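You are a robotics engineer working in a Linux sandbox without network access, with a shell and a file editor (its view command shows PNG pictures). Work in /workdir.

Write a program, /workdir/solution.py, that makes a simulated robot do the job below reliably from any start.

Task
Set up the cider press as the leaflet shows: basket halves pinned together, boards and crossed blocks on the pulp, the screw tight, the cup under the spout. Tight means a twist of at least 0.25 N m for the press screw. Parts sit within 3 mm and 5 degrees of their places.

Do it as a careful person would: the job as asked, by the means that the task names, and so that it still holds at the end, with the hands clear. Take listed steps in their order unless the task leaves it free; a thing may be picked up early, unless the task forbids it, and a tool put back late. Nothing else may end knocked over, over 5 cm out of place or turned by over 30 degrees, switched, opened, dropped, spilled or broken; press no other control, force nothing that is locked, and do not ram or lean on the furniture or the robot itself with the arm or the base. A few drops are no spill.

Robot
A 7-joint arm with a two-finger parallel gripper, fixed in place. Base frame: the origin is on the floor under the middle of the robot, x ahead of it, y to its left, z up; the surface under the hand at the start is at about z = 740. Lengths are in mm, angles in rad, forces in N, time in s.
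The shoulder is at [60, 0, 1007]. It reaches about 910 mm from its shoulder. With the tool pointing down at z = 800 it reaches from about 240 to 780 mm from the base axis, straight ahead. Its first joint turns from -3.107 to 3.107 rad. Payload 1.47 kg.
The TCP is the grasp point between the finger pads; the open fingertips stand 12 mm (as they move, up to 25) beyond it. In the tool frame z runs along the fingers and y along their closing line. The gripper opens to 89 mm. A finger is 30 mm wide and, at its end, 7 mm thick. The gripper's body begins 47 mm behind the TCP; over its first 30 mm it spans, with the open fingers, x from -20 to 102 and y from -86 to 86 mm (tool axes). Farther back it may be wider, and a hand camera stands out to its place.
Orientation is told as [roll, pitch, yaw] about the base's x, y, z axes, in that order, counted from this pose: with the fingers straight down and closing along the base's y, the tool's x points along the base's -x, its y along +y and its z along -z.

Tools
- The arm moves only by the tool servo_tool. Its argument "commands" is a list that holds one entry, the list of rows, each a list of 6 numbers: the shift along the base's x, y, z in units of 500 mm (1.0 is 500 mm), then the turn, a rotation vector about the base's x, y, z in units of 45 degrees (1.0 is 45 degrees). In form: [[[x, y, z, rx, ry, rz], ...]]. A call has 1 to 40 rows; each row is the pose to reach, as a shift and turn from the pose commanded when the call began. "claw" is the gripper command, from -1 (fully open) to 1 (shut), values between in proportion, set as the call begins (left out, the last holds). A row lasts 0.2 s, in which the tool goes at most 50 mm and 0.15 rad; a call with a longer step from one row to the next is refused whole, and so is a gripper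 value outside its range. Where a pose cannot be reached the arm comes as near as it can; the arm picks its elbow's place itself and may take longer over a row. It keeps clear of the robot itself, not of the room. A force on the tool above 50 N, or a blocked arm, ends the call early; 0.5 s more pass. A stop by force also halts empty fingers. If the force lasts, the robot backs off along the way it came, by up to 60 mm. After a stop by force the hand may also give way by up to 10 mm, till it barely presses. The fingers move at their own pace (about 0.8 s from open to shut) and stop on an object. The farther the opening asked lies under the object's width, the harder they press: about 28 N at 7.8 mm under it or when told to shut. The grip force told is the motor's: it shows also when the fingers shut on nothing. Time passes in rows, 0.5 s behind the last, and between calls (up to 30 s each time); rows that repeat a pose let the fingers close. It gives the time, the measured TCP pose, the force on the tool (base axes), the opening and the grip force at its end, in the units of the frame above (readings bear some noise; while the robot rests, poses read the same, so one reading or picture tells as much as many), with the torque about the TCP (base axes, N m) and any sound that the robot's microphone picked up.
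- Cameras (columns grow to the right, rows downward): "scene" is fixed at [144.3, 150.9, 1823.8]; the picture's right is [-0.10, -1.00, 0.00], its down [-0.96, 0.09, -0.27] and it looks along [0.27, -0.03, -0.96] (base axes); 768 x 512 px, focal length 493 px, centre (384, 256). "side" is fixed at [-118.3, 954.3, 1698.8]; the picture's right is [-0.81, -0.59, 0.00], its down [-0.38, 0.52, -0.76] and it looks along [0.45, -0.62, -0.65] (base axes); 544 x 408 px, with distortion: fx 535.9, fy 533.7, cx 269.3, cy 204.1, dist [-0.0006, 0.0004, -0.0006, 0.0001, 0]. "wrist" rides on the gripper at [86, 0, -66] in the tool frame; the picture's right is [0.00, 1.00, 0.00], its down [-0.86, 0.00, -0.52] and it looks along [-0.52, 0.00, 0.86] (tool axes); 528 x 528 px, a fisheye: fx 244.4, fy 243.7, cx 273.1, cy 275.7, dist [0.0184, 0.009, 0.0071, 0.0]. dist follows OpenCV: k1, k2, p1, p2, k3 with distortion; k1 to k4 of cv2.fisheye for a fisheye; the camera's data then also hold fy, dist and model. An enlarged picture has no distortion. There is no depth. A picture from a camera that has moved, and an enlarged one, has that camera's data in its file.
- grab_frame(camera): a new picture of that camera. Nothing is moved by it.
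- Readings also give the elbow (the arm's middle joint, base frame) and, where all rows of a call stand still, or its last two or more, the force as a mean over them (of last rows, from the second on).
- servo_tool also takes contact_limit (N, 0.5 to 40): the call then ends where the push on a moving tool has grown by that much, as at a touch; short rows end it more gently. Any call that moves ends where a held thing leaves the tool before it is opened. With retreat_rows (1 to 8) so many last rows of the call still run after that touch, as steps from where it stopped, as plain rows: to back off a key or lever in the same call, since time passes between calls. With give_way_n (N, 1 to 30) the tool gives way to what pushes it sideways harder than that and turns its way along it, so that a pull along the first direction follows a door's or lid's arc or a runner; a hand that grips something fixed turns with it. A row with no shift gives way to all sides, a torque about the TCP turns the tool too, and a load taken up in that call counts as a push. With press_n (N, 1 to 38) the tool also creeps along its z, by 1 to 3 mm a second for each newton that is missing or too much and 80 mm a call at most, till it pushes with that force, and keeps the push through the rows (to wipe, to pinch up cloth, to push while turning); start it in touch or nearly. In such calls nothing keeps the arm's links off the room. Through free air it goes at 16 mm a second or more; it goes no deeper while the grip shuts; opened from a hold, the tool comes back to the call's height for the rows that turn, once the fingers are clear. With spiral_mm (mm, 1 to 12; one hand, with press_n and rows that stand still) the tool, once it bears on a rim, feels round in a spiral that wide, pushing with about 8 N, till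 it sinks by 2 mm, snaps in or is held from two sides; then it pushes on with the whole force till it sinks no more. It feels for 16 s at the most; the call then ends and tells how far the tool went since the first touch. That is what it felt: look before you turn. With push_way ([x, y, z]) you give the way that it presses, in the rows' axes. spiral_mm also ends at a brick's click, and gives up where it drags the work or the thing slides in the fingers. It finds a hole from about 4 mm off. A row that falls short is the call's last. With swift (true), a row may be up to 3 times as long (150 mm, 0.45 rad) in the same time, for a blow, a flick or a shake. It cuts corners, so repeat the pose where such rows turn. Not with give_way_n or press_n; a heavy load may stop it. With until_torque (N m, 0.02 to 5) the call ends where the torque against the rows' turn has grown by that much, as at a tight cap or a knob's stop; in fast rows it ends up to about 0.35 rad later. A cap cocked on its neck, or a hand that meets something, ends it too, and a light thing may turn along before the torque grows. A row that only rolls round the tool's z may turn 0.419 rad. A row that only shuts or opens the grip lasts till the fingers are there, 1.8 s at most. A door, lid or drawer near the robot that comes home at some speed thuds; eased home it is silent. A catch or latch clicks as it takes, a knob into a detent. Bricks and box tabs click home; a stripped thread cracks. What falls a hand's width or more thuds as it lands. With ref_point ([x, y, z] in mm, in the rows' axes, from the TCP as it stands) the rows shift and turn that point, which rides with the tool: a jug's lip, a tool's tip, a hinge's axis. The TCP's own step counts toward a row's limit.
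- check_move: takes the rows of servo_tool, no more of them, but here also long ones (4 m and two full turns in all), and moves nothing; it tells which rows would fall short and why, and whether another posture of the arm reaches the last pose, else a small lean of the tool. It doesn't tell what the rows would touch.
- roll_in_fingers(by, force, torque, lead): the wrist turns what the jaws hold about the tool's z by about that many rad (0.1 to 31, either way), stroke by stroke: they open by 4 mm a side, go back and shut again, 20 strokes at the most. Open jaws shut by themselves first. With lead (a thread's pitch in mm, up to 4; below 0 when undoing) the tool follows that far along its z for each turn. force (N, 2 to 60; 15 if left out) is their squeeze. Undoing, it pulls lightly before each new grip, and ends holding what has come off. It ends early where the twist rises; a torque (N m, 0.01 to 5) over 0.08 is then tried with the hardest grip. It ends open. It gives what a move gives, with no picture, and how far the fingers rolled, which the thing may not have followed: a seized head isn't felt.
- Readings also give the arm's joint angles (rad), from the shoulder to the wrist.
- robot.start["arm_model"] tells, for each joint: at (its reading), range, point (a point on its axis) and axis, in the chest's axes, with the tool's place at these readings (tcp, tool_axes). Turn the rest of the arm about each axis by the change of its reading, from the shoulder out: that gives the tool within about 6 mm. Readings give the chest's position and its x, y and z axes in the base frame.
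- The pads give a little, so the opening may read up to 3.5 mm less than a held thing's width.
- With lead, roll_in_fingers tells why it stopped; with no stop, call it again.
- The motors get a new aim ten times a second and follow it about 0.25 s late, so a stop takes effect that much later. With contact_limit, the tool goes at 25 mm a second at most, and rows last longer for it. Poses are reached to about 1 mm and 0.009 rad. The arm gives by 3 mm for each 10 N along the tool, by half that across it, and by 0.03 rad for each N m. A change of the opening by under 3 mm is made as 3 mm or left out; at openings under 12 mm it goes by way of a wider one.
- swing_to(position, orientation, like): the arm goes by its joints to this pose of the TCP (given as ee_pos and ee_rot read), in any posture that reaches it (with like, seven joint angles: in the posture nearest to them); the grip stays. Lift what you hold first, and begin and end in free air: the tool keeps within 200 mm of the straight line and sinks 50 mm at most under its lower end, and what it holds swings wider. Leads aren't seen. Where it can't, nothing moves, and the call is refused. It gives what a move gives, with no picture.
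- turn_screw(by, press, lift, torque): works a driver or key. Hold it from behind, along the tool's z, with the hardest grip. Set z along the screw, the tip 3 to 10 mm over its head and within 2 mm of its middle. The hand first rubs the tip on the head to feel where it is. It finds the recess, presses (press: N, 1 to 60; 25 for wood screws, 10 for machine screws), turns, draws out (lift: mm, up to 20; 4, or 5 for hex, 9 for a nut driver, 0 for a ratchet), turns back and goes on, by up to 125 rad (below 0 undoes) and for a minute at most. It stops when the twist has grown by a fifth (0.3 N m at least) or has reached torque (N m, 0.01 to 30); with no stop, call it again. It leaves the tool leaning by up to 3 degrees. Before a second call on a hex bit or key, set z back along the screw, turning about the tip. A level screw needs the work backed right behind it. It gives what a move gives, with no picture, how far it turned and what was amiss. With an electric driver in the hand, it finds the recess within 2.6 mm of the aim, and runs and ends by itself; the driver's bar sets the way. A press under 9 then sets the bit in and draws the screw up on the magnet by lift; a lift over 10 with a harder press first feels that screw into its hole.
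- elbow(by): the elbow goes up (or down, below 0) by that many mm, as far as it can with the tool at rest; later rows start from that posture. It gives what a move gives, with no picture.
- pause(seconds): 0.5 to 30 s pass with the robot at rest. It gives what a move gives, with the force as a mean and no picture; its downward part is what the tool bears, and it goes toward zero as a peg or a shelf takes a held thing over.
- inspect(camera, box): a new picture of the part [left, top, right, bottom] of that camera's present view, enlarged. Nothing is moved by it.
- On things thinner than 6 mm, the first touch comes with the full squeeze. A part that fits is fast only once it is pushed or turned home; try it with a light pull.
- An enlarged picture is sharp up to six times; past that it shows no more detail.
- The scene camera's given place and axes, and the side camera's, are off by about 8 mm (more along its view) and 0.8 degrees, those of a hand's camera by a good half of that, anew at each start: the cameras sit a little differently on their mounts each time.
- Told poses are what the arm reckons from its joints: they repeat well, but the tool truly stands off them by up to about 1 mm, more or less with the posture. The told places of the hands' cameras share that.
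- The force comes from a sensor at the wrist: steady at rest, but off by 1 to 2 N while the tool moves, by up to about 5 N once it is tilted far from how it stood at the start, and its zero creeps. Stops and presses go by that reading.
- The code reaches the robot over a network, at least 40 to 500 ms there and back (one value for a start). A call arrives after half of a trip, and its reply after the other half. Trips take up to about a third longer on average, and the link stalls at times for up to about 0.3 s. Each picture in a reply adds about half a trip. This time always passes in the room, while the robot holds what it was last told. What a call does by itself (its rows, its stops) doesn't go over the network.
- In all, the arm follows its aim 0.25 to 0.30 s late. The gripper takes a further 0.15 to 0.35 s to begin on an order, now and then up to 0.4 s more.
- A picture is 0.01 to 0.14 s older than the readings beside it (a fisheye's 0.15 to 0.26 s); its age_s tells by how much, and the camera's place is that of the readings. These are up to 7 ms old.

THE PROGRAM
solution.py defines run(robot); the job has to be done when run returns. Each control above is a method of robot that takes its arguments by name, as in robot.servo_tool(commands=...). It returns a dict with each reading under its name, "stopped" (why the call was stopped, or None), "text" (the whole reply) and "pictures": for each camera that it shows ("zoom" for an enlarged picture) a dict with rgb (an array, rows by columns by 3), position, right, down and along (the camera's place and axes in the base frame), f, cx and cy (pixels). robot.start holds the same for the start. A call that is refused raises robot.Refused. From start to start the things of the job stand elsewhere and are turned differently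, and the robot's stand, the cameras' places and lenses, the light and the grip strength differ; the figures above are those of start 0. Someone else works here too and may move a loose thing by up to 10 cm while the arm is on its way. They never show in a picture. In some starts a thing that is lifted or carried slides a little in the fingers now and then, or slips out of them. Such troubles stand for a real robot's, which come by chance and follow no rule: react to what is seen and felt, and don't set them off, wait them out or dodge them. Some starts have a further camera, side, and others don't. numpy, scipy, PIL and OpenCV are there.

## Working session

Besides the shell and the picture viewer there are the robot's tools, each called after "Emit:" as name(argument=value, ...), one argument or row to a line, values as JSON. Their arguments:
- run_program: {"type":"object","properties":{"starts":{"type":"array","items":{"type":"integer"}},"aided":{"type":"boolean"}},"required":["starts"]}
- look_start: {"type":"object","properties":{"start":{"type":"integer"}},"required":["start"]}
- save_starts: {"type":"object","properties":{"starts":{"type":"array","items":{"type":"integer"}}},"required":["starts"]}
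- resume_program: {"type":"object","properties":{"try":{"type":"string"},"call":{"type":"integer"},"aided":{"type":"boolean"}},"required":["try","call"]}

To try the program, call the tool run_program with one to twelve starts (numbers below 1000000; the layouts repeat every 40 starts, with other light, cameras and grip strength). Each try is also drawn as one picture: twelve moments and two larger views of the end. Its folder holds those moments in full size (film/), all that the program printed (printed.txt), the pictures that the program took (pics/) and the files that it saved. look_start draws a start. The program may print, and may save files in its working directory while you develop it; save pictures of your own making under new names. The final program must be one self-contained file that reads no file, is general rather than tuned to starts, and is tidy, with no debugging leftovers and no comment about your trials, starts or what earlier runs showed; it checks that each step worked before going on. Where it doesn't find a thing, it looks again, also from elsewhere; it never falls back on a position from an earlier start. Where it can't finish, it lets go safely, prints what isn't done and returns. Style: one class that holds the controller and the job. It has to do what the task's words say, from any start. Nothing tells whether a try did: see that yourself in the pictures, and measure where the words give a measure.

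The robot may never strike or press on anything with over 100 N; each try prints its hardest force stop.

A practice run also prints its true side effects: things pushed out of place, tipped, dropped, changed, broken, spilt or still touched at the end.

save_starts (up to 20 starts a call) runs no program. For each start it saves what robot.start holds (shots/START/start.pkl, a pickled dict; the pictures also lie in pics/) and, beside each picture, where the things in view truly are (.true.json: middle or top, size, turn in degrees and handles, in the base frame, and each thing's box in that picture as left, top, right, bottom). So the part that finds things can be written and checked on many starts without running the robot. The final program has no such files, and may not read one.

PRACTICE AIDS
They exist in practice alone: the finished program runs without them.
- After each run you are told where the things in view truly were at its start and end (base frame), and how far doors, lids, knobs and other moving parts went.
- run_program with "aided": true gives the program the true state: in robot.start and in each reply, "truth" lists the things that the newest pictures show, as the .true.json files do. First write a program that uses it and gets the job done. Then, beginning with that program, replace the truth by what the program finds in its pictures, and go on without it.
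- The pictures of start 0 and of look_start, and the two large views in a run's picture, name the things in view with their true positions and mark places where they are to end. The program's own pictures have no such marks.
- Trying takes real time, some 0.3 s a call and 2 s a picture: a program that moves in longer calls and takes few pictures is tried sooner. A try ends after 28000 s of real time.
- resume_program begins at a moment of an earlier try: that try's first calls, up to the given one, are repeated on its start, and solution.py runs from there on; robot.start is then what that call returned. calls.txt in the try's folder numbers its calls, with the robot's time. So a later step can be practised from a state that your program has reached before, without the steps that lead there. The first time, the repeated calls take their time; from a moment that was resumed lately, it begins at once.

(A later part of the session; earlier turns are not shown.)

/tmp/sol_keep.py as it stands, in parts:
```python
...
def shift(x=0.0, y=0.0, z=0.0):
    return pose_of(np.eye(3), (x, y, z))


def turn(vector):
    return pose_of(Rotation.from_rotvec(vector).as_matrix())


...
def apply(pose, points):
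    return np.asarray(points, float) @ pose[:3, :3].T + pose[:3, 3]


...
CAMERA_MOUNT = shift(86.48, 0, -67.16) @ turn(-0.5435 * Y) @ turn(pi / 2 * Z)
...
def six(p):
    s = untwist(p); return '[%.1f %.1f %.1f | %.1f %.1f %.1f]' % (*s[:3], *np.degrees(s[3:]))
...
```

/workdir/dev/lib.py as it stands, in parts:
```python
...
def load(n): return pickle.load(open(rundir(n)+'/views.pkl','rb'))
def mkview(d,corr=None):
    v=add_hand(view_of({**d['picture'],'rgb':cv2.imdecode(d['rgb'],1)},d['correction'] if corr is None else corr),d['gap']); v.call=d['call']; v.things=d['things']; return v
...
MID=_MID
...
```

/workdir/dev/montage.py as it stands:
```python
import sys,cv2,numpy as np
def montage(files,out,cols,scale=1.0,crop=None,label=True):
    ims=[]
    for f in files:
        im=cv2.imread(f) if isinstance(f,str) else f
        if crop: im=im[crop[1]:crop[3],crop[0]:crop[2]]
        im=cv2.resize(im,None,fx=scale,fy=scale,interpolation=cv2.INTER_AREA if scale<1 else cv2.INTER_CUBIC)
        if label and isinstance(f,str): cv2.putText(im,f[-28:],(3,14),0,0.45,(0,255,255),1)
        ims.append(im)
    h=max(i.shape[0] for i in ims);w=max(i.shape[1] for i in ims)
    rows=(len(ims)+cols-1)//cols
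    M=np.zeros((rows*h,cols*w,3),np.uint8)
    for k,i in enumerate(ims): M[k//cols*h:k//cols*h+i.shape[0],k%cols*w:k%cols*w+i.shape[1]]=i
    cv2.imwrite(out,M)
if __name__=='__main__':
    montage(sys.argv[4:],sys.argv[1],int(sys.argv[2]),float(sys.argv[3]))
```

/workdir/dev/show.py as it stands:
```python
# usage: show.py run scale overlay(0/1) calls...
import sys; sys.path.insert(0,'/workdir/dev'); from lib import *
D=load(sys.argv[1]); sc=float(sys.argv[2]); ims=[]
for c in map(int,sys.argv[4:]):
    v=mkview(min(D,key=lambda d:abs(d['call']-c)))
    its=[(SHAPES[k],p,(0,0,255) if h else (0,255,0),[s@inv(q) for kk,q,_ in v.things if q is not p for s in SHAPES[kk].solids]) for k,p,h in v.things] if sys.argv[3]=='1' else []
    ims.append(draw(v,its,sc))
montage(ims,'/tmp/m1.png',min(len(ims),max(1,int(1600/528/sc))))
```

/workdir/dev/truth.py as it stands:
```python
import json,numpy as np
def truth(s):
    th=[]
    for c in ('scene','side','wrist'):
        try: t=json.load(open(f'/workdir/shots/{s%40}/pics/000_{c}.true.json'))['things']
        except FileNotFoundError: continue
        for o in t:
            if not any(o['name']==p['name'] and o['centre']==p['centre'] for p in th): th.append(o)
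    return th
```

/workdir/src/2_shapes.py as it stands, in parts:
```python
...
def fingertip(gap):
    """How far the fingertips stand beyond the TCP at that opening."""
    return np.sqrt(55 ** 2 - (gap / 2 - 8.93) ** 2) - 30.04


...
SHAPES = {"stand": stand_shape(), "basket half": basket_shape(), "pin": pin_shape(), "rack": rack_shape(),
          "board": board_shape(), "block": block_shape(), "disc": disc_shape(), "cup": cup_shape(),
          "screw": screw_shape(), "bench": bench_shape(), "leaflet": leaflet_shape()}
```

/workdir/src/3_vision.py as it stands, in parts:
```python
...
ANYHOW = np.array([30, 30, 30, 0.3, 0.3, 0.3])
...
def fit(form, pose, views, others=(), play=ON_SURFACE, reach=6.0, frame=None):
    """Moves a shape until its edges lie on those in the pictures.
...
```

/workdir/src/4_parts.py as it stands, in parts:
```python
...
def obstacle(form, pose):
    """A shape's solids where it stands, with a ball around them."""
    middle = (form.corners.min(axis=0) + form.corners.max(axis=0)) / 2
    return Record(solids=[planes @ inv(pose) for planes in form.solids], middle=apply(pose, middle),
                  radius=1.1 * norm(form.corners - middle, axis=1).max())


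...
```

```bash
cd /workdir; awk '$1>=261 && $1<=345' runs/032_start87/dbg.txt | grep -v "cand\|swing\|CHECK\|track\|press " | cut -c1-160 | head -50; grep -n "ANYHOW\|IN_FINGERS\|AT_JOINT\|ON_SURFACE" src/[1-4]*.py; sed -n '/^def fit/,/^def [a-eg-z]/p' src/3_vision.py
```

```text
261    identify basket half 4 [704. 157.   6.] 0.33 963 [656.4 113.6 856.9 | 98.6 44.9 25.7] E(4.6 42.3 -44.9) z116.9
261    identify basket half 4 [702. 151.  30.] 0.32 939 [729.4 30.5 840.0 | -75.2 -13.5 56.0] E(1.8 36.4 -39.8) z100.0
261    identify basket half 4 [697. 138.  88.] 0.65 1266 [681.8 51.1 941.0 | -171.3 -44.0 7.3] E(-4.7 11.3 1.7) z201.0
261 missing []
265 SETBACK no grip was found for the basket half
269    doubt pin 0.84 0.39 97 [-0.7 -0.2 -0.1 | 0.0 -0.0 -0.1] E(-0.5 -0.5 -0.0) z40.0
284    identify basket half 4 [682.  51.   6.] 0.33 436 [670.3 57.3 867.5 | 164.9 12.7 16.3] E(4.2 -8.2 -60.1) z127.5
284    identify basket half 4 [682.  51.  30.] 0.44 470 [676.4 52.2 886.8 | -177.4 -17.1 6.6] E(-5.1 0.7 -52.7) z146.8
284    identify basket half 4 [682.  51.  88.] 0.76 1486 [671.9 53.5 831.5 | 1.9 5.0 11.0] E(-0.5 -0.4 1.1) z91.5
284 missing []
288 grip basket half [52.8 41.0 111.9 | -16.4 8.5 124.5] 24 1.64 to [-0.2 0.0 84.0 | 0.0 0.0 0.0] 
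298    bias 13.2 E(0.6 0.0 1.1) z91.5 
302    held 0.82 0.91 349 [-0.4 0.1 1.1 | -0.3 -0.1 -0.2] 13.2 T(-0.1 1.6 -0.5) M(-0.3 0.3 0.9) tilt 1/1
305    held 0.82 0.89 349 [-0.0 0.0 -0.0 | 0.0 0.0 -0.0] 13.2 T(0.2 0.7 -0.5) M(-0.4 0.3 0.9) tilt 0/0
306    stop stopped in row 14: the force on the tool changed b of 19 [1.5 1.2 -7.7 | -0.3 -0.2 0.2] [-0.2  0.6  0.5]
307    held 0.8 0.87 337 [0.0 0.0 -0.0 | -0.0 -0.1 -0.1] 13.2 T(-0.0 1.4 -0.8) M(-0.3 0.4 0.8) tilt 1/0
307    short 7.7 [-0.2  0.6  0.5] E(-1.4 -0.5 -0.6) z91.7
311    tipped [-0.0 0.0 -0.8 | 0.0 -0.0 0.0]
312    held 0.8 0.87 346 [0.1 -0.1 -0.1 | -0.4 -0.3 -0.3] 13.2 T(-0.1 1.4 -0.2) M(-0.4 0.6 0.6) tilt 1/0
312    short 0.5 [-0.1  0.9 -0.2] E(-1.0 -0.5 0.3) z84.5
318    review basket half 0.82 320 [-0.2 0.1 0.0 | -0.0 -0.0 0.1] E(-0.5 -0.2 0.0) z84.0
318 grip basket half [37.9 55.1 111.9 | -18.7 6.3 141.9] 24 1.73 to [0.2 0.0 84.0 | 0.0 0.0 180.0] 
329    bias 13.2 E(-0.5 -0.3 -0.0) z-0.0 
332    held 0.79 0.87 311 [-0.1 -0.0 -0.0 | -0.1 0.1 -0.0] 13.2 T(-1.1 -0.1 -0.4) M(0.1 0.0 -0.1) tilt 0/0
335    held 0.78 0.96 312 [-0.0 -0.0 -0.2 | -0.1 -0.0 -0.1] 13.2 T(-1.2 -0.8 -0.3) M(0.0 0.1 -0.2) tilt 0/0
337    held 0.75 0.96 311 [-0.1 0.0 -0.2 | -0.2 -0.0 -0.1] 13.2 T(-0.7 -0.8 -0.3) M(0.0 0.1 -0.3) tilt 0/0
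337    short -0.2 [-0.3 -0.2 -1.9] E(-0.2 -0.6 -0.2) z83.8
343    review basket half 0.84 314 [-0.0 0.1 0.0 | -0.0 -0.0 0.0] E(-0.5 -0.3 0.0) z84.0
343    review basket half 0.86 429 [-0.2 -0.0 0.0 | -0.0 0.0 -0.2] E(-0.3 -0.7 0.0) z84.0
343 grip pin [-0.0 -3.8 42.6 | 7.9 7.9 -89.8] 22 1.39 to [0.0 -83.0 182.0 | 0.0 0.0 90.0] 
src/3_vision.py:4:ON_SURFACE = np.array([30, 30, 0.02, 5e-5, 5e-5, 0.5])
src/3_vision.py:5:AT_JOINT = np.array([5, 5, 0.02, 5e-5, 5e-5, 0.003])
src/3_vision.py:6:IN_FINGERS = np.array([0.7, 0.3, 10, 0.01, 0.03, 0.01])
src/3_vision.py:7:ANYHOW = np.array([30, 30, 30, 0.3, 0.3, 0.3])
src/3_vision.py:164:def fit(form, pose, views, others=(), play=ON_SURFACE, reach=6.0, frame=None):
def fit(form, pose, views, others=(), play=ON_SURFACE, reach=6.0, frame=None):
    """Moves a shape until its edges lie on those in the pictures.

    play tells how freely it may shift along and turn about the axes of frame (level and through
    its middle, if not given). The result's quality, from 0 to 1, tells how well edges and colours match.
    """
    others = list(others)
    if frame is None:
        frame = shift(*apply(pose, form.edges[:, :3].mean(axis=0)))
    start, drift = inv(frame) @ pose, np.zeros(6)
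    for stage, width in enumerate((1.6 * reach, max(reach / 3, 1.5), max(reach / 6, 1.5), 1.2, 1.0)):
        if stage < 2:
            seen = [(view, visible_edges(view, form, pose, others)) for view in views]
            seen = [(view, edges) for view, edges in seen if len(edges)]
            if sum(len(edges) for _, edges in seen) < 16:
                return Record(pose=pose, quality=0.0, edges=0.0, colour=0.0, alone=0.0, count=0)
        scans = [scan(view, edges, pose, width) for view, edges in seen]
        if stage == 0:
            drift += best_twist(scans, frame, play, reach)
        else:
            offsets, weights = np.hstack([nearest_edges(s) for s in scans])
            rows = np.vstack([leverage(s, frame) for s in scans])
            tolerance = scans[0].offsets[-1] / 3
            drift += solve(rows, offsets, weights, play, drift, tolerance)
        pose = frame @ twist(drift) @ start
    edges = np.mean(weights * (np.abs(offsets) < 1.7 * tolerance))
    colour, alone = colour_match(form, pose, views, others)
    return Record(pose=pose, quality=edges * (0.7 + 0.3 * colour), edges=edges, colour=colour, alone=alone,
                  count=len(weights))


def colour_match(form, pose, views, others):
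```

```bash
cd /workdir; cat > solution.py <<'E'
import numpy as np
def run(robot):
    print(np.round(robot.start['joint angles'],2), robot.start['elbow'], robot.start['ee_pos'])
    for by in (150,150,150):
        r=robot.elbow(by=by); print(np.round(r['joint angles'],2), r['elbow'], r['ee_pos'], r['stopped'], r['time'], r['text'][:150].replace('\n',' | '))
E
```

```text
(no output)
```

Emit:
resume_program(
  try="032_start117",
  call=34,
)

```text
start 117: the program ran to its end; ended at 97 s after 3 calls; force stops 0; side effects: none; picture: runs/033_start117/film.png
truly, at the start (base frame, mm): press stand middle [551.0, 185.0, 824.0], turned -90.0 degrees; basket half middle [622.0, 509.0, 795.0], turned -88.0 degrees; pressing board middle [509.0, 503.0, 753.0], turned 84.0 degrees; basket half middle [762.0, -6.0, 795.0], turned 3.0 degrees; pressing board middle [596.0, -185.0, 753.0], turned -106.0 degrees; pressing block middle [407.0, 368.0, 750.0], turned -132.0 degrees; pressing block middle [357.0, 179.0, 750.0], turned -36.0 degrees; pressing block middle [320.0, 412.0, 750.0], turned 170.0 degrees; pressing block middle [392.0, 465.0, 750.0], turned -32.0 degrees; thrust disc middle [528.0, -19.0, 749.0], turned -90.0 degrees; locking pin middle [353.0, 31.0, 782.0], turned -93.0 degrees; locking pin middle [350.0, -24.0, 782.0], turned -93.0 degrees; juice cup middle [507.0, 382.0, 766.0], turned -71.0 degrees; press screw middle [343.0, -190.0, 758.0], turned -152.0 degrees; short green log middle [380.0, 635.0, 750.0], turned 0.0 degrees; short plain log middle [380.0, 685.0, 750.0], turned 0.0 degrees
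truly, at the end (base frame, mm): press stand middle [551.0, 185.0, 824.0], turned -90.0 degrees; basket half middle [622.0, 509.0, 795.0], turned -88.0 degrees; pressing board middle [509.0, 503.0, 753.0], turned 84.0 degrees; basket half middle [762.0, -6.0, 795.0], turned 3.0 degrees; pressing board middle [596.0, -185.0, 753.0], turned -106.0 degrees; pressing block middle [407.0, 368.0, 750.0], turned -132.0 degrees; pressing block middle [357.0, 179.0, 750.0], turned -36.0 degrees; pressing block middle [320.0, 412.0, 750.0], turned 170.0 degrees; pressing block middle [392.0, 465.0, 750.0], turned -32.0 degrees; thrust disc middle [528.0, -19.0, 749.0], turned -90.0 degrees; locking pin middle [353.0, 31.0, 782.0], turned -93.0 degrees; locking pin middle [350.0, -24.0, 782.0], turned -93.0 degrees; juice cup middle [507.0, 382.0, 766.0], turned -71.0 degrees; press screw middle [343.0, -190.0, 758.0], turned -152.0 degrees; pin rack middle [349.0, -34.0, 760.0], turned -93.0 degrees
[ 0.4  -0.71 -0.92  2.61 -0.62  1.1   0.72] [-77.1, -104.2, 1250.0] [329.3, -175.5, 905.2]
[-0.31 -0.45 -0.26  2.65 -0.13  0.93  0.31] [-21.0, 11.9, 1292.9] [329.0, -175.8, 904.7] None 94.1 time: 94.1 | ee_pos: [329.0, -175.8, 904.7] | ee_rot: [-0.003, 0.0, 2.361] | ft_force: [-0.2, -0.3, -0.1] | wrist_torque: [0.03, -0.04, 0.0] | finger_gap: 21.6 | 
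[-0.31 -0.45 -0.26  2.64 -0.14  0.93  0.31] [-21.0, 11.9, 1292.9] [329.1, -175.9, 905.0] None 95.3 time: 95.3 | ee_pos: [329.1, -175.9, 905.0] | ee_rot: [-0.003, 0.0, 2.361] | ft_force: [-0.1, 0.0, -0.2] | wrist_torque: [0.0, -0.03, 0.0] | finger_gap: 21.6 | fi
[-0.31 -0.45 -0.26  2.64 -0.14  0.93  0.31] [-21.0, 11.9, 1292.9] [329.1, -175.9, 904.9] None 96.5 time: 96.5 | ee_pos: [329.1, -175.9, 904.9] | ee_rot: [-0.003, 0.0, 2.361] | ft_force: [-0.2, 0.0, -0.2] | wrist_torque: [-0.01, -0.05, 0.0] | finger_gap: 21.6 |
```

```bash
cd /workdir; export OMP_NUM_THREADS=1; cat > /tmp/a.py <<'E'
import sys; sys.path.insert(0,'/workdir/dev')
from lib import *
V=load('32_87')
for d in V:
    if d['call'] in (104,109,112,216,220,223):
        v=mkview(d)
        tr=[o for o in d['truth'] if o['name']=='basket half']
        hs=[(p,h) for k,p,h in d['things'] if k=='basket half']
        tool=v.told@inv(CAMERA_MOUNT)
        p,h=min(hs,key=lambda x:norm(x[0][:3,3]-tool[:3,3]))
        o=min(tr,key=lambda o:norm(o['centre']-p[:3,3]))
        E=lambda p: apply(p,MID['basket half'])-o['centre']
        print(d['call'],h,'start',E(p))
        for reach in (6,9,14):
            f=fit(SHAPES['basket half'],p,[v],(),ANYHOW,reach)
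            g=fit(SHAPES['basket half'],f.pose,[v],(),ANYHOW,5)
            print('   ',reach,round(f.quality,2),E(f.pose),round(g.quality,2),E(g.pose))
        fr=shift(*apply(tool,[0,0,fingertip(13)-7]))
        for reach in (6,9,14):
            f=fit(SHAPES['basket half'],p,[v],(),np.array([3,3,3,.2,.2,.2]),reach,fr)
            g=fit(SHAPES['basket half'],f.pose,[v],(),np.array([3,3,3,.2,.2,.2]),5,fr)
            print('  p',reach,round(f.quality,2),E(f.pose),round(g.quality,2),E(g.pose))
E
python3 /tmp/a.py; sed -n '/^def best_twist/,/^def [ac-z]/p' src/3_vision.py
```

```text
104 False start [ 1.6   5.79 -6.13]
    6 0.78 [-4.47 10.67  1.69] 0.82 [-4.46 10.76  1.94]
    9 0.79 [-5.13 10.22  1.65] 0.82 [-4.46 10.76  1.94]
    14 0.82 [-4.49 10.78  1.96] 0.82 [-4.46 10.78  1.96]
  p 6 0.53 [-6.93  6.93 -6.23] 0.6 [-6.84  7.21 -3.44]
  p 9 0.47 [ -1.39   7.03 -10.15] 0.54 [-3.01  7.38 -8.18]
  p 14 0.57 [-4.17  7.69 -5.08] 0.69 [-4.44 10.27  0.15]
109 True start [ 8.38 -6.77 -0.47]
    6 0.72 [  3.42 -10.78   0.51] 0.73 [  2.35 -10.98   0.44]
    9 0.69 [  3.38 -10.85   0.5 ] 0.75 [  2.39 -10.96   0.44]
    14 0.75 [  2.84 -10.75   0.81] 0.76 [  2.64 -10.83   0.43]
  p 6 0.63 [ 4.52 -9.85  0.52] 0.76 [  2.96 -10.64   0.48]
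  p 9 0.67 [ 4.41 -9.84  0.55] 0.76 [  2.92 -10.68   0.47]
  p 14 0.59 [ 6.18 -8.63  0.94] 0.62 [  4.24 -10.1    1.13]
112 True start [ 7.65 -7.22 -0.74]
    6 0.47 [ 7.16 -7.71  0.54] 0.49 [ 6.69 -8.09  0.54]
    9 0.52 [ 4.18 -9.72  0.13] 0.51 [  3.4  -10.49  -0.04]
    14 0.47 [ 4.31 -9.98  0.  ] 0.49 [  3.22 -10.74  -0.12]
  p 6 0.47 [ 8.18 -6.73  0.68] 0.48 [ 7.65 -7.22  0.59]
  p 9 0.48 [ 6.99 -7.74  0.56] 0.49 [ 6.67 -8.07  0.51]
  p 14 0.42 [10.52 -5.77  1.07] 0.43 [11.35 -5.16  1.05]
216 False start [ 1.02  8.89 -3.72]
    6 0.45 [ 5.55  7.31 -3.8 ] 0.43 [ 5.58  6.98 -3.77]
    9 0.48 [ 2.04  8.99 -1.33] 0.57 [ 0.27  9.77 -0.26]
    14 0.59 [-1.09  9.87 -0.01] 0.71 [-4.59 10.68  2.24]
  p 6 0.33 [ 3.7   8.42 -5.41] 0.36 [ 5.04  8.26 -5.52]
  p 9 0.43 [ 4.56  8.35 -4.04] 0.45 [ 6.42  8.25 -3.77]
  p 14 0.4 [ 4.52  8.58 -4.38] 0.45 [ 7.16  8.24 -3.99]
220 True start [ 6.07  0.07 -5.28]
    6 0.51 [ 3.16 -7.54 -4.11] 0.67 [  2.04 -10.9   -0.61]
    9 0.49 [ 3.2  -7.64 -3.84] 0.68 [  2.04 -11.1   -0.28]
    14 0.44 [  3.59 -13.05  -3.55] 0.68 [  1.99 -11.26  -0.06]
  p 6 0.43 [ 3.75 -5.98 -5.98] 0.53 [ 3.31 -7.15 -4.24]
  p 9 0.38 [ 4.93 -3.65 -8.49] 0.4 [ 4.88 -2.56 -7.97]
  p 14 0.38 [ 5.1  -3.71 -8.93] 0.37 [ 4.98 -2.65 -7.97]
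223 True start [  5.15  -2.59 -11.67]
    6 0.53 [ 3.99 -3.86 -6.79] 0.57 [ 2.71 -6.31 -5.28]
    9 0.55 [ 3.68 -4.75 -6.85] 0.59 [ 2.69 -6.39 -5.14]
    14 0.49 [  4.51  -2.16 -10.42] 0.58 [ 3.62 -4.7  -6.23]
  p 6 0.42 [ 5.41 -1.   -9.84] 0.44 [ 5.6  -2.03 -9.09]
  p 9 0.37 [  5.44  -0.95 -10.35] 0.44 [ 5.4  -1.89 -9.22]
  p 14 0.41 [  5.66   0.08 -10.94] 0.39 [  5.28   0.34 -13.58]
def best_twist(scans, frame, play, reach):
    """Tries many twists for the best match of edges, then ever closer ones around the best."""
    rows = [leverage(s, frame) for s in scans]
    lever = np.sqrt((np.vstack(rows) ** 2).mean(axis=0)) + 1e-6
    span = np.minimum(2 * play, reach * np.r_[1, 1, 1, 0.5 / lever[3:]])
    spacing = 2200 ** (-1 / max(3, np.sum(span * lever > 1)))
    shares = 2 * SCATTER - 1
    while True:
        merit = 0
        for scanned, row in zip(scans, rows):
            strength = scanned.contrast / (scanned.contrast + 0.35)
            strength = maximum_filter1d(strength, 2 * int(1.1 * spacing * reach / scanned.step) + 1, axis=1)
            columns = np.rint(shares * span @ row.T / scanned.step).astype(int) + strength.shape[1] // 2
            merit = merit + strength[np.arange(len(row)), np.clip(columns, 0, strength.shape[1] - 1)].sum(axis=1)
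        best = shares[np.argsort(-merit * (1 - 0.02 * (shares ** 2).sum(axis=1)))[:22]]
        if spacing < 0.1:
            return best[0] * span
        shares = np.repeat(best, 100, axis=0) + spacing * (3 * SCATTER - 1.5)
        spacing *= 0.6


def fit(form, pose, views, others=(), play=ON_SURFACE, reach=6.0, frame=None):
```

```bash
cd /workdir; awk '($1>=94 && $1<=105) || ($1>=201 && $1<=217)' runs/032_start87/dbg.txt | cut -c1-160; export OMP_NUM_THREADS=1; python3 dev/show.py 32_87 1.2 1 97 99 101 104 2>&1 | tail -3; sed -n '94,106p' runs/032_start87/calls.txt | tr '\n' ';'
```

```text
 94    press 0.92 393 [-0.0 0.0 0.0 | -0.0 0.0 0.0]
 94 CHECKPOINT
 94 grip basket half [12.5 -69.3 117.9 | 13.2 -52.8 26.1] 24 6.36 to [0.2 0.0 84.0 | 0.0 0.0 180.0] 
 99    track basket half 0.76 0.95 489 [-0.2 1.1 -0.1 | 0.1 0.0 0.0]
101    track basket half 0.73 0.94 446 [-0.0 0.1 0.0 | 0.1 0.0 0.0]
104    track basket half 0.55 0.91 397 [3.3 1.7 0.6 | 3.0 -2.9 -4.3]
104    bias 12.9 E(-2.4 8.1 -5.7) z68.3 
201    press 0.92 393 [-0.0 0.1 0.0 | -0.0 0.0 0.0]
201 CHECKPOINT
201 grip basket half [14.9 -68.0 121.1 | 58.5 14.7 -141.7] 24 6.46 to [0.2 0.0 84.0 | 0.0 0.0 180.0] 
209    doubt basket half 0.87 0.96 670 [-2.5 0.1 -1.0 | 0.0 0.1 0.2] E(-0.5 -0.3 -1.1) z71.8
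211    track basket half 0.79 0.91 462 [0.2 -1.0 1.2 | -0.0 -0.0 -0.0]
213    track basket half 0.81 0.96 430 [-0.0 0.3 0.2 | 0.3 0.0 -0.0]
216    track basket half 0.49 0.82 370 [3.0 4.6 -6.5 | -0.4 -3.4 -2.4]
216    bias 12.9 E(6.5 8.3 -3.9) z70.6 
94 210.5 s inspect;95 224.2 s servo_tool;96 227.5 s servo_tool;97 227.7 s grab_frame;98 229.2 s servo_tool;99 229.3 s inspect;100 232.0 s servo_tool;101 232.2 s inspect;102 234.8 s servo_tool;103 236.7 s servo_tool;104 236.9 s inspect;105 239.5 s servo_tool;106 246.9 s servo_tool;
```

View /tmp/m1.png

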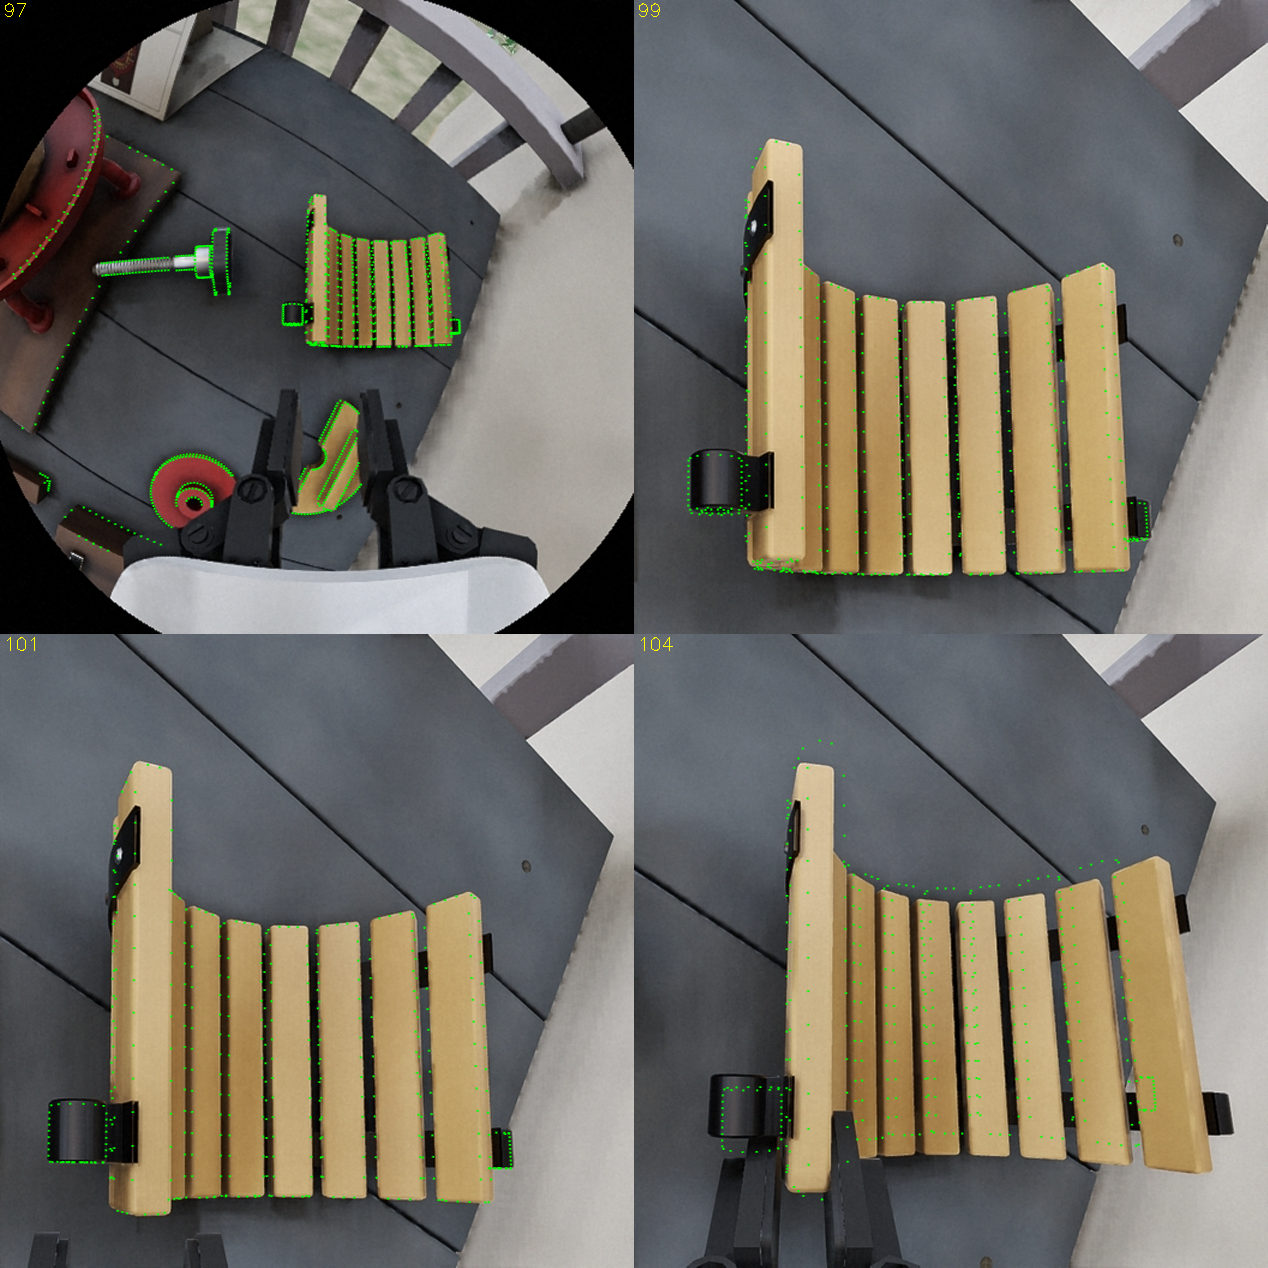

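```bash
cd /workdir; export OMP_NUM_THREADS=1; cat > /tmp/a.py <<'E'
import sys; sys.path.insert(0,'/workdir/dev')
from lib import *
V=load('32_87')
ih=None
for d in V:
    if d['call'] in (104,109,112,216,220,223):
        v=mkview(d)
        tr=[o for o in d['truth'] if o['name']=='basket half']
        hs=[(p,h) for k,p,h in d['things'] if k=='basket half']
        tool=v.told@inv(CAMERA_MOUNT)
        p,h=min(hs,key=lambda x:norm(x[0][:3,3]-tool[:3,3]))
        if not h: ih=inv(tool)@p
        p=tool@ih
        o=min(tr,key=lambda o:norm(o['centre']-p[:3,3]))
        E=lambda p: apply(p,MID['basket half'])-o['centre']
        print(d['call'],h,'start',E(p))
        fr=shift(*apply(tool,[0,0,fingertip(13)-7]))
        for a in (0,-.15,.15):
          s=fr@turn(a*p[:3,2])@inv(fr)@p
          out=[]
          for play,reach in (([3,3,3,.1,.1,.1],9),([3,3,3,.1,.1,.1],6),(ANYHOW,6)):
            f=fit(SHAPES['basket half'],s,[v],(),np.array(play),reach,fr if play is not ANYHOW else None)
            f=fit(SHAPES['basket half'],f.pose,[v],(),np.array(play),4,fr if play is not ANYHOW else None)
            out+=[round(f.quality,2),np.round(E(f.pose),1)]
          print('  ',a,*out)
E
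python3 /tmp/a.py
```

```text
104 False start [ 1.6   5.79 -6.13]
   0 0.49 [-2.6  7.  -9.2] 0.52 [-7.1  7.4 -5.5] 0.82 [-4.5 10.8  1.9]
   -0.15 0.61 [-3.9  9.5 -1.7] 0.47 [ -5.   16.9 -16.6] 0.51 [ -6.4  17.  -10.1]
   0.15 0.85 [ 0.2 -0.4  0.3] 0.88 [ 0.2 -0.4  0.3] 0.86 [ 0.2 -0.4  0.3]
109 True start [ 7.64 -2.98 -3.02]
   0 0.61 [10.6 -5.3  1.5] 0.57 [11.3 -4.8 -1.6] 0.68 [  3.4 -10.9   0.5]
   -0.15 0.56 [ 21.9 -11.5  -4.7] 0.55 [ 22.2 -11.2  -3.7] 0.61 [ 21.5 -11.9  -3.2]
   0.15 0.83 [0.6 0.7 1.2] 0.83 [0.6 0.6 1.2] 0.82 [0.6 0.7 1.2]
112 True start [ 7.79 -3.39 -3.67]
   0 0.45 [13.2 -3.4  1.3] 0.39 [10.8 -5.9 -4.8] 0.52 [ 4.3 -9.6  0.2]
   -0.15 0.42 [27.1 -1.6  2.7] 0.37 [ 22.3 -11.   -5.9] 0.42 [ 20.7 -13.4  -4.4]
   0.15 0.53 [ 0.6 -0.   0.3] 0.53 [ 0.5 -0.2  0.2] 0.53 [ 0.5 -0.1  0.2]
216 False start [ 1.02  8.89 -3.72]
   0 0.42 [ 6.   8.  -3.9] 0.35 [ 4.2  8.3 -5.2] 0.44 [ 7.5  8.1 -4. ]
   -0.15 0.35 [  1.4  17.1 -15.4] 0.36 [ -1.4  18.1 -14.3] 0.35 [ -3.3  16.1 -12.4]
   0.15 0.8 [0.7 0.2 0.7] 0.81 [0.6 0.2 0.7] 0.8 [0.7 0.2 0.7]
220 True start [ 6.97 -3.33 -0.99]
   0 0.41 [ 6.7  4.3 -0.2] 0.36 [ 6.6  4.5 -0.6] 0.43 [ 5.7 -1.2  3.2]
   -0.15 0.29 [ 15.8 -11.6  -8.3] 0.33 [ 15.9 -12.8 -11. ] 0.31 [17.3 -7.5  0.8]
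   0.15 0.81 [ 0.9  0.9 -0.3] 0.82 [ 0.9  0.9 -0.3] 0.82 [ 0.9  0.9 -0.3]
223 True start [ 6.83 -5.24 -3.12]
   0 0.45 [8.4 0.4 1.1] 0.44 [ 7.3  2.5 -1.7] 0.47 [6.5 2.1 0.2]
   -0.15 0.3 [ 17.3 -10.6  -6.9] 0.32 [13.9 -6.8 -0.3] 0.36 [14.4 -5.  -3.5]
   0.15 0.7 [0.9 0.1 0.3] 0.72 [0.8 0.2 0.2] 0.71 [1.  0.2 0.2]
```

```bash
cd /workdir; export OMP_NUM_THREADS=1; grep -n "#D$" src/5_job.py | cut -c1-150; cat > /tmp/a.py <<'E'
import sys; sys.path.insert(0,'/workdir/dev')
from lib import *
V=load('32_87')
for d in V:
    if d['call'] in (231,):
        v=mkview(d)
        tr=[o for o in d['truth'] if o['name']=='basket half']
        p=[p for k,p,h in d['things'] if k=='basket half' and p[2,3]>800][0]
        st=[p for k,p,h in d['things'] if k=='stand'][0]
        o=min(tr,key=lambda o:norm(o['centre']-p[:3,3]))
        E=lambda p: apply(p,MID['basket half'])-o['centre']
        oth=obstacle(SHAPES['stand'],st).solids
        for r in (5,8,11):
            f=fit(SHAPES['basket half'],p,[v],oth,ANYHOW,r); g=fit(SHAPES['basket half'],f.pose,[v],oth,ANYHOW,4)
            print(r,f.quality,E(f.pose),g.quality,E(g.pose),six(inv(st)@g.pose),o['tilt'])
E
python3 /tmp/a.py
```

```text
120:        self.force = np.array(reply["ft_force"])  #D
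133:        posture(self, reply)  #D
143:            if reply["stopped"] or apart(self.tool, chunk[-1])[0] > 4: dbg("   stop", str(reply["stopped"])[:50], "of", len(rows), six(inv(chunk[-
203:                if len(ends) > 1 or max(r[0] for r in routes) < -22: dbg("   route", len(ends), round(max(r[0] for r in routes)))  #D
226:        dbg("   swing", self.joints - wanted, norm(elbows[0] - elbows[-1]), self.held and self.held.kind)  #D
257:        keep(self, view)  #D
306:        dbg("stand", found.quality)  #D
337:        dbg("calibration", drift[6:9], drift[9:] * 1000, np.array(shares), np.array([s.quality for s in singles]))  #D
356:        dbg("bench", bench.quality, untwist(bench.pose), "leaflet", leaflet.quality, untwist(inv(bench.pose) @ leaflet.pose))  #D
408:                dbg("   doubt", thing.kind, round(found.edges, 2), round(found.colour, 2), found.count, six(inv(thing.pose) @ found.pose), err(thi
443:                cand(Record(kind=kind, pose=found.pose), guess, found)  #D
466:                dbg("   again", thing.kind, thing.doubt, found.quality, found.edges, err(Record(kind=thing.kind, pose=found.pose)))  #D
476:                dbg("   hunch", thing.kind, thing.doubt, err(thing))  #D
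480:        dbg("missing", self.missing())  #D
529:                dbg("   identify", kind, len(views), np.rint(point - BENCH_Z * Z), found.quality, *([found.count, six(found.pose), err(Record(kind
616:        dbg("   press", round(found.quality, 2), found.count, six(inv(self.stand.pose) @ found.pose))  #D
649:                if step >= self.begun() or found.quality < .5 or displacement(thing, found.pose) > 1.5: dbg("   review", kind, round(found.quality
661:        dbg("   track", thing.kind, round(found.edges, 2), round(found.colour, 2), found.count, six(inv(thing.pose) @ found.pose))  #D
677:        dbg("   held", round(found.edges, 2), round(found.colour, 2), found.count, six(inv(self.tool) @ found.pose @ inv(thing.in_hand)), self.gap
884:        dbg("   pull", costs)  #D
894:            dbg("   drawn", self.force, self.gap)  #D
930:        dbg("   bias", self.gap, err(thing), hand_err(self, thing.pose, True))  #D
964:        dbg("   tipped", six(inv(plan.target) @ plan.thing.pose))  #D
981:            dbg("   half", round(found.edges, 2), round(found.colour, 2), found.count, apply(found.pose, eye) - apply(half.pose, eye))  #D
986:        dbg("   eyes", back, front)  #D
1020:            dbg("   short", round(short, 1), self.force, err(thing))  #D
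1036:        dbg("grip", plan.thing.kind, six(plan.grip.tool @ TOOL_DOWN), plan.grip.opening, plan.cost, "to", six(plan.spot.pose if plan.spot else pl
1059:        dbg("   screw", found.quality, six(inv(self.stand.pose) @ found.pose), err(Record(kind="screw", pose=found.pose)))  #D
1075:            dbg("   roll", reply["stopped"], reply["fingers rolled"], reply["ee_pos"])  #D
1118:        checkpoint(self)  #D
1169:                dbg("SETBACK", setback)  #D
1184:    debug_run(robot); return  #D
5 0.3799524383129781 [ 1.26  1.84 -3.14] 0.8406313462607454 [ 0.24 -0.48  0.47] [3.9 2.7 90.9 | 7.4 -2.8 -170.3] 5
8 0.6761924616584828 [ 0.17 -0.31  0.01] 0.8441753345119353 [ 0.24 -0.49  0.46] [3.9 2.7 90.9 | 7.4 -2.8 -170.3] 5
11 0.8486134574091875 [ 0.24 -0.46  0.47] 0.8370435925287997 [ 0.23 -0.48  0.47] [3.9 2.7 90.9 | 7.4 -2.7 -170.3] 5
```

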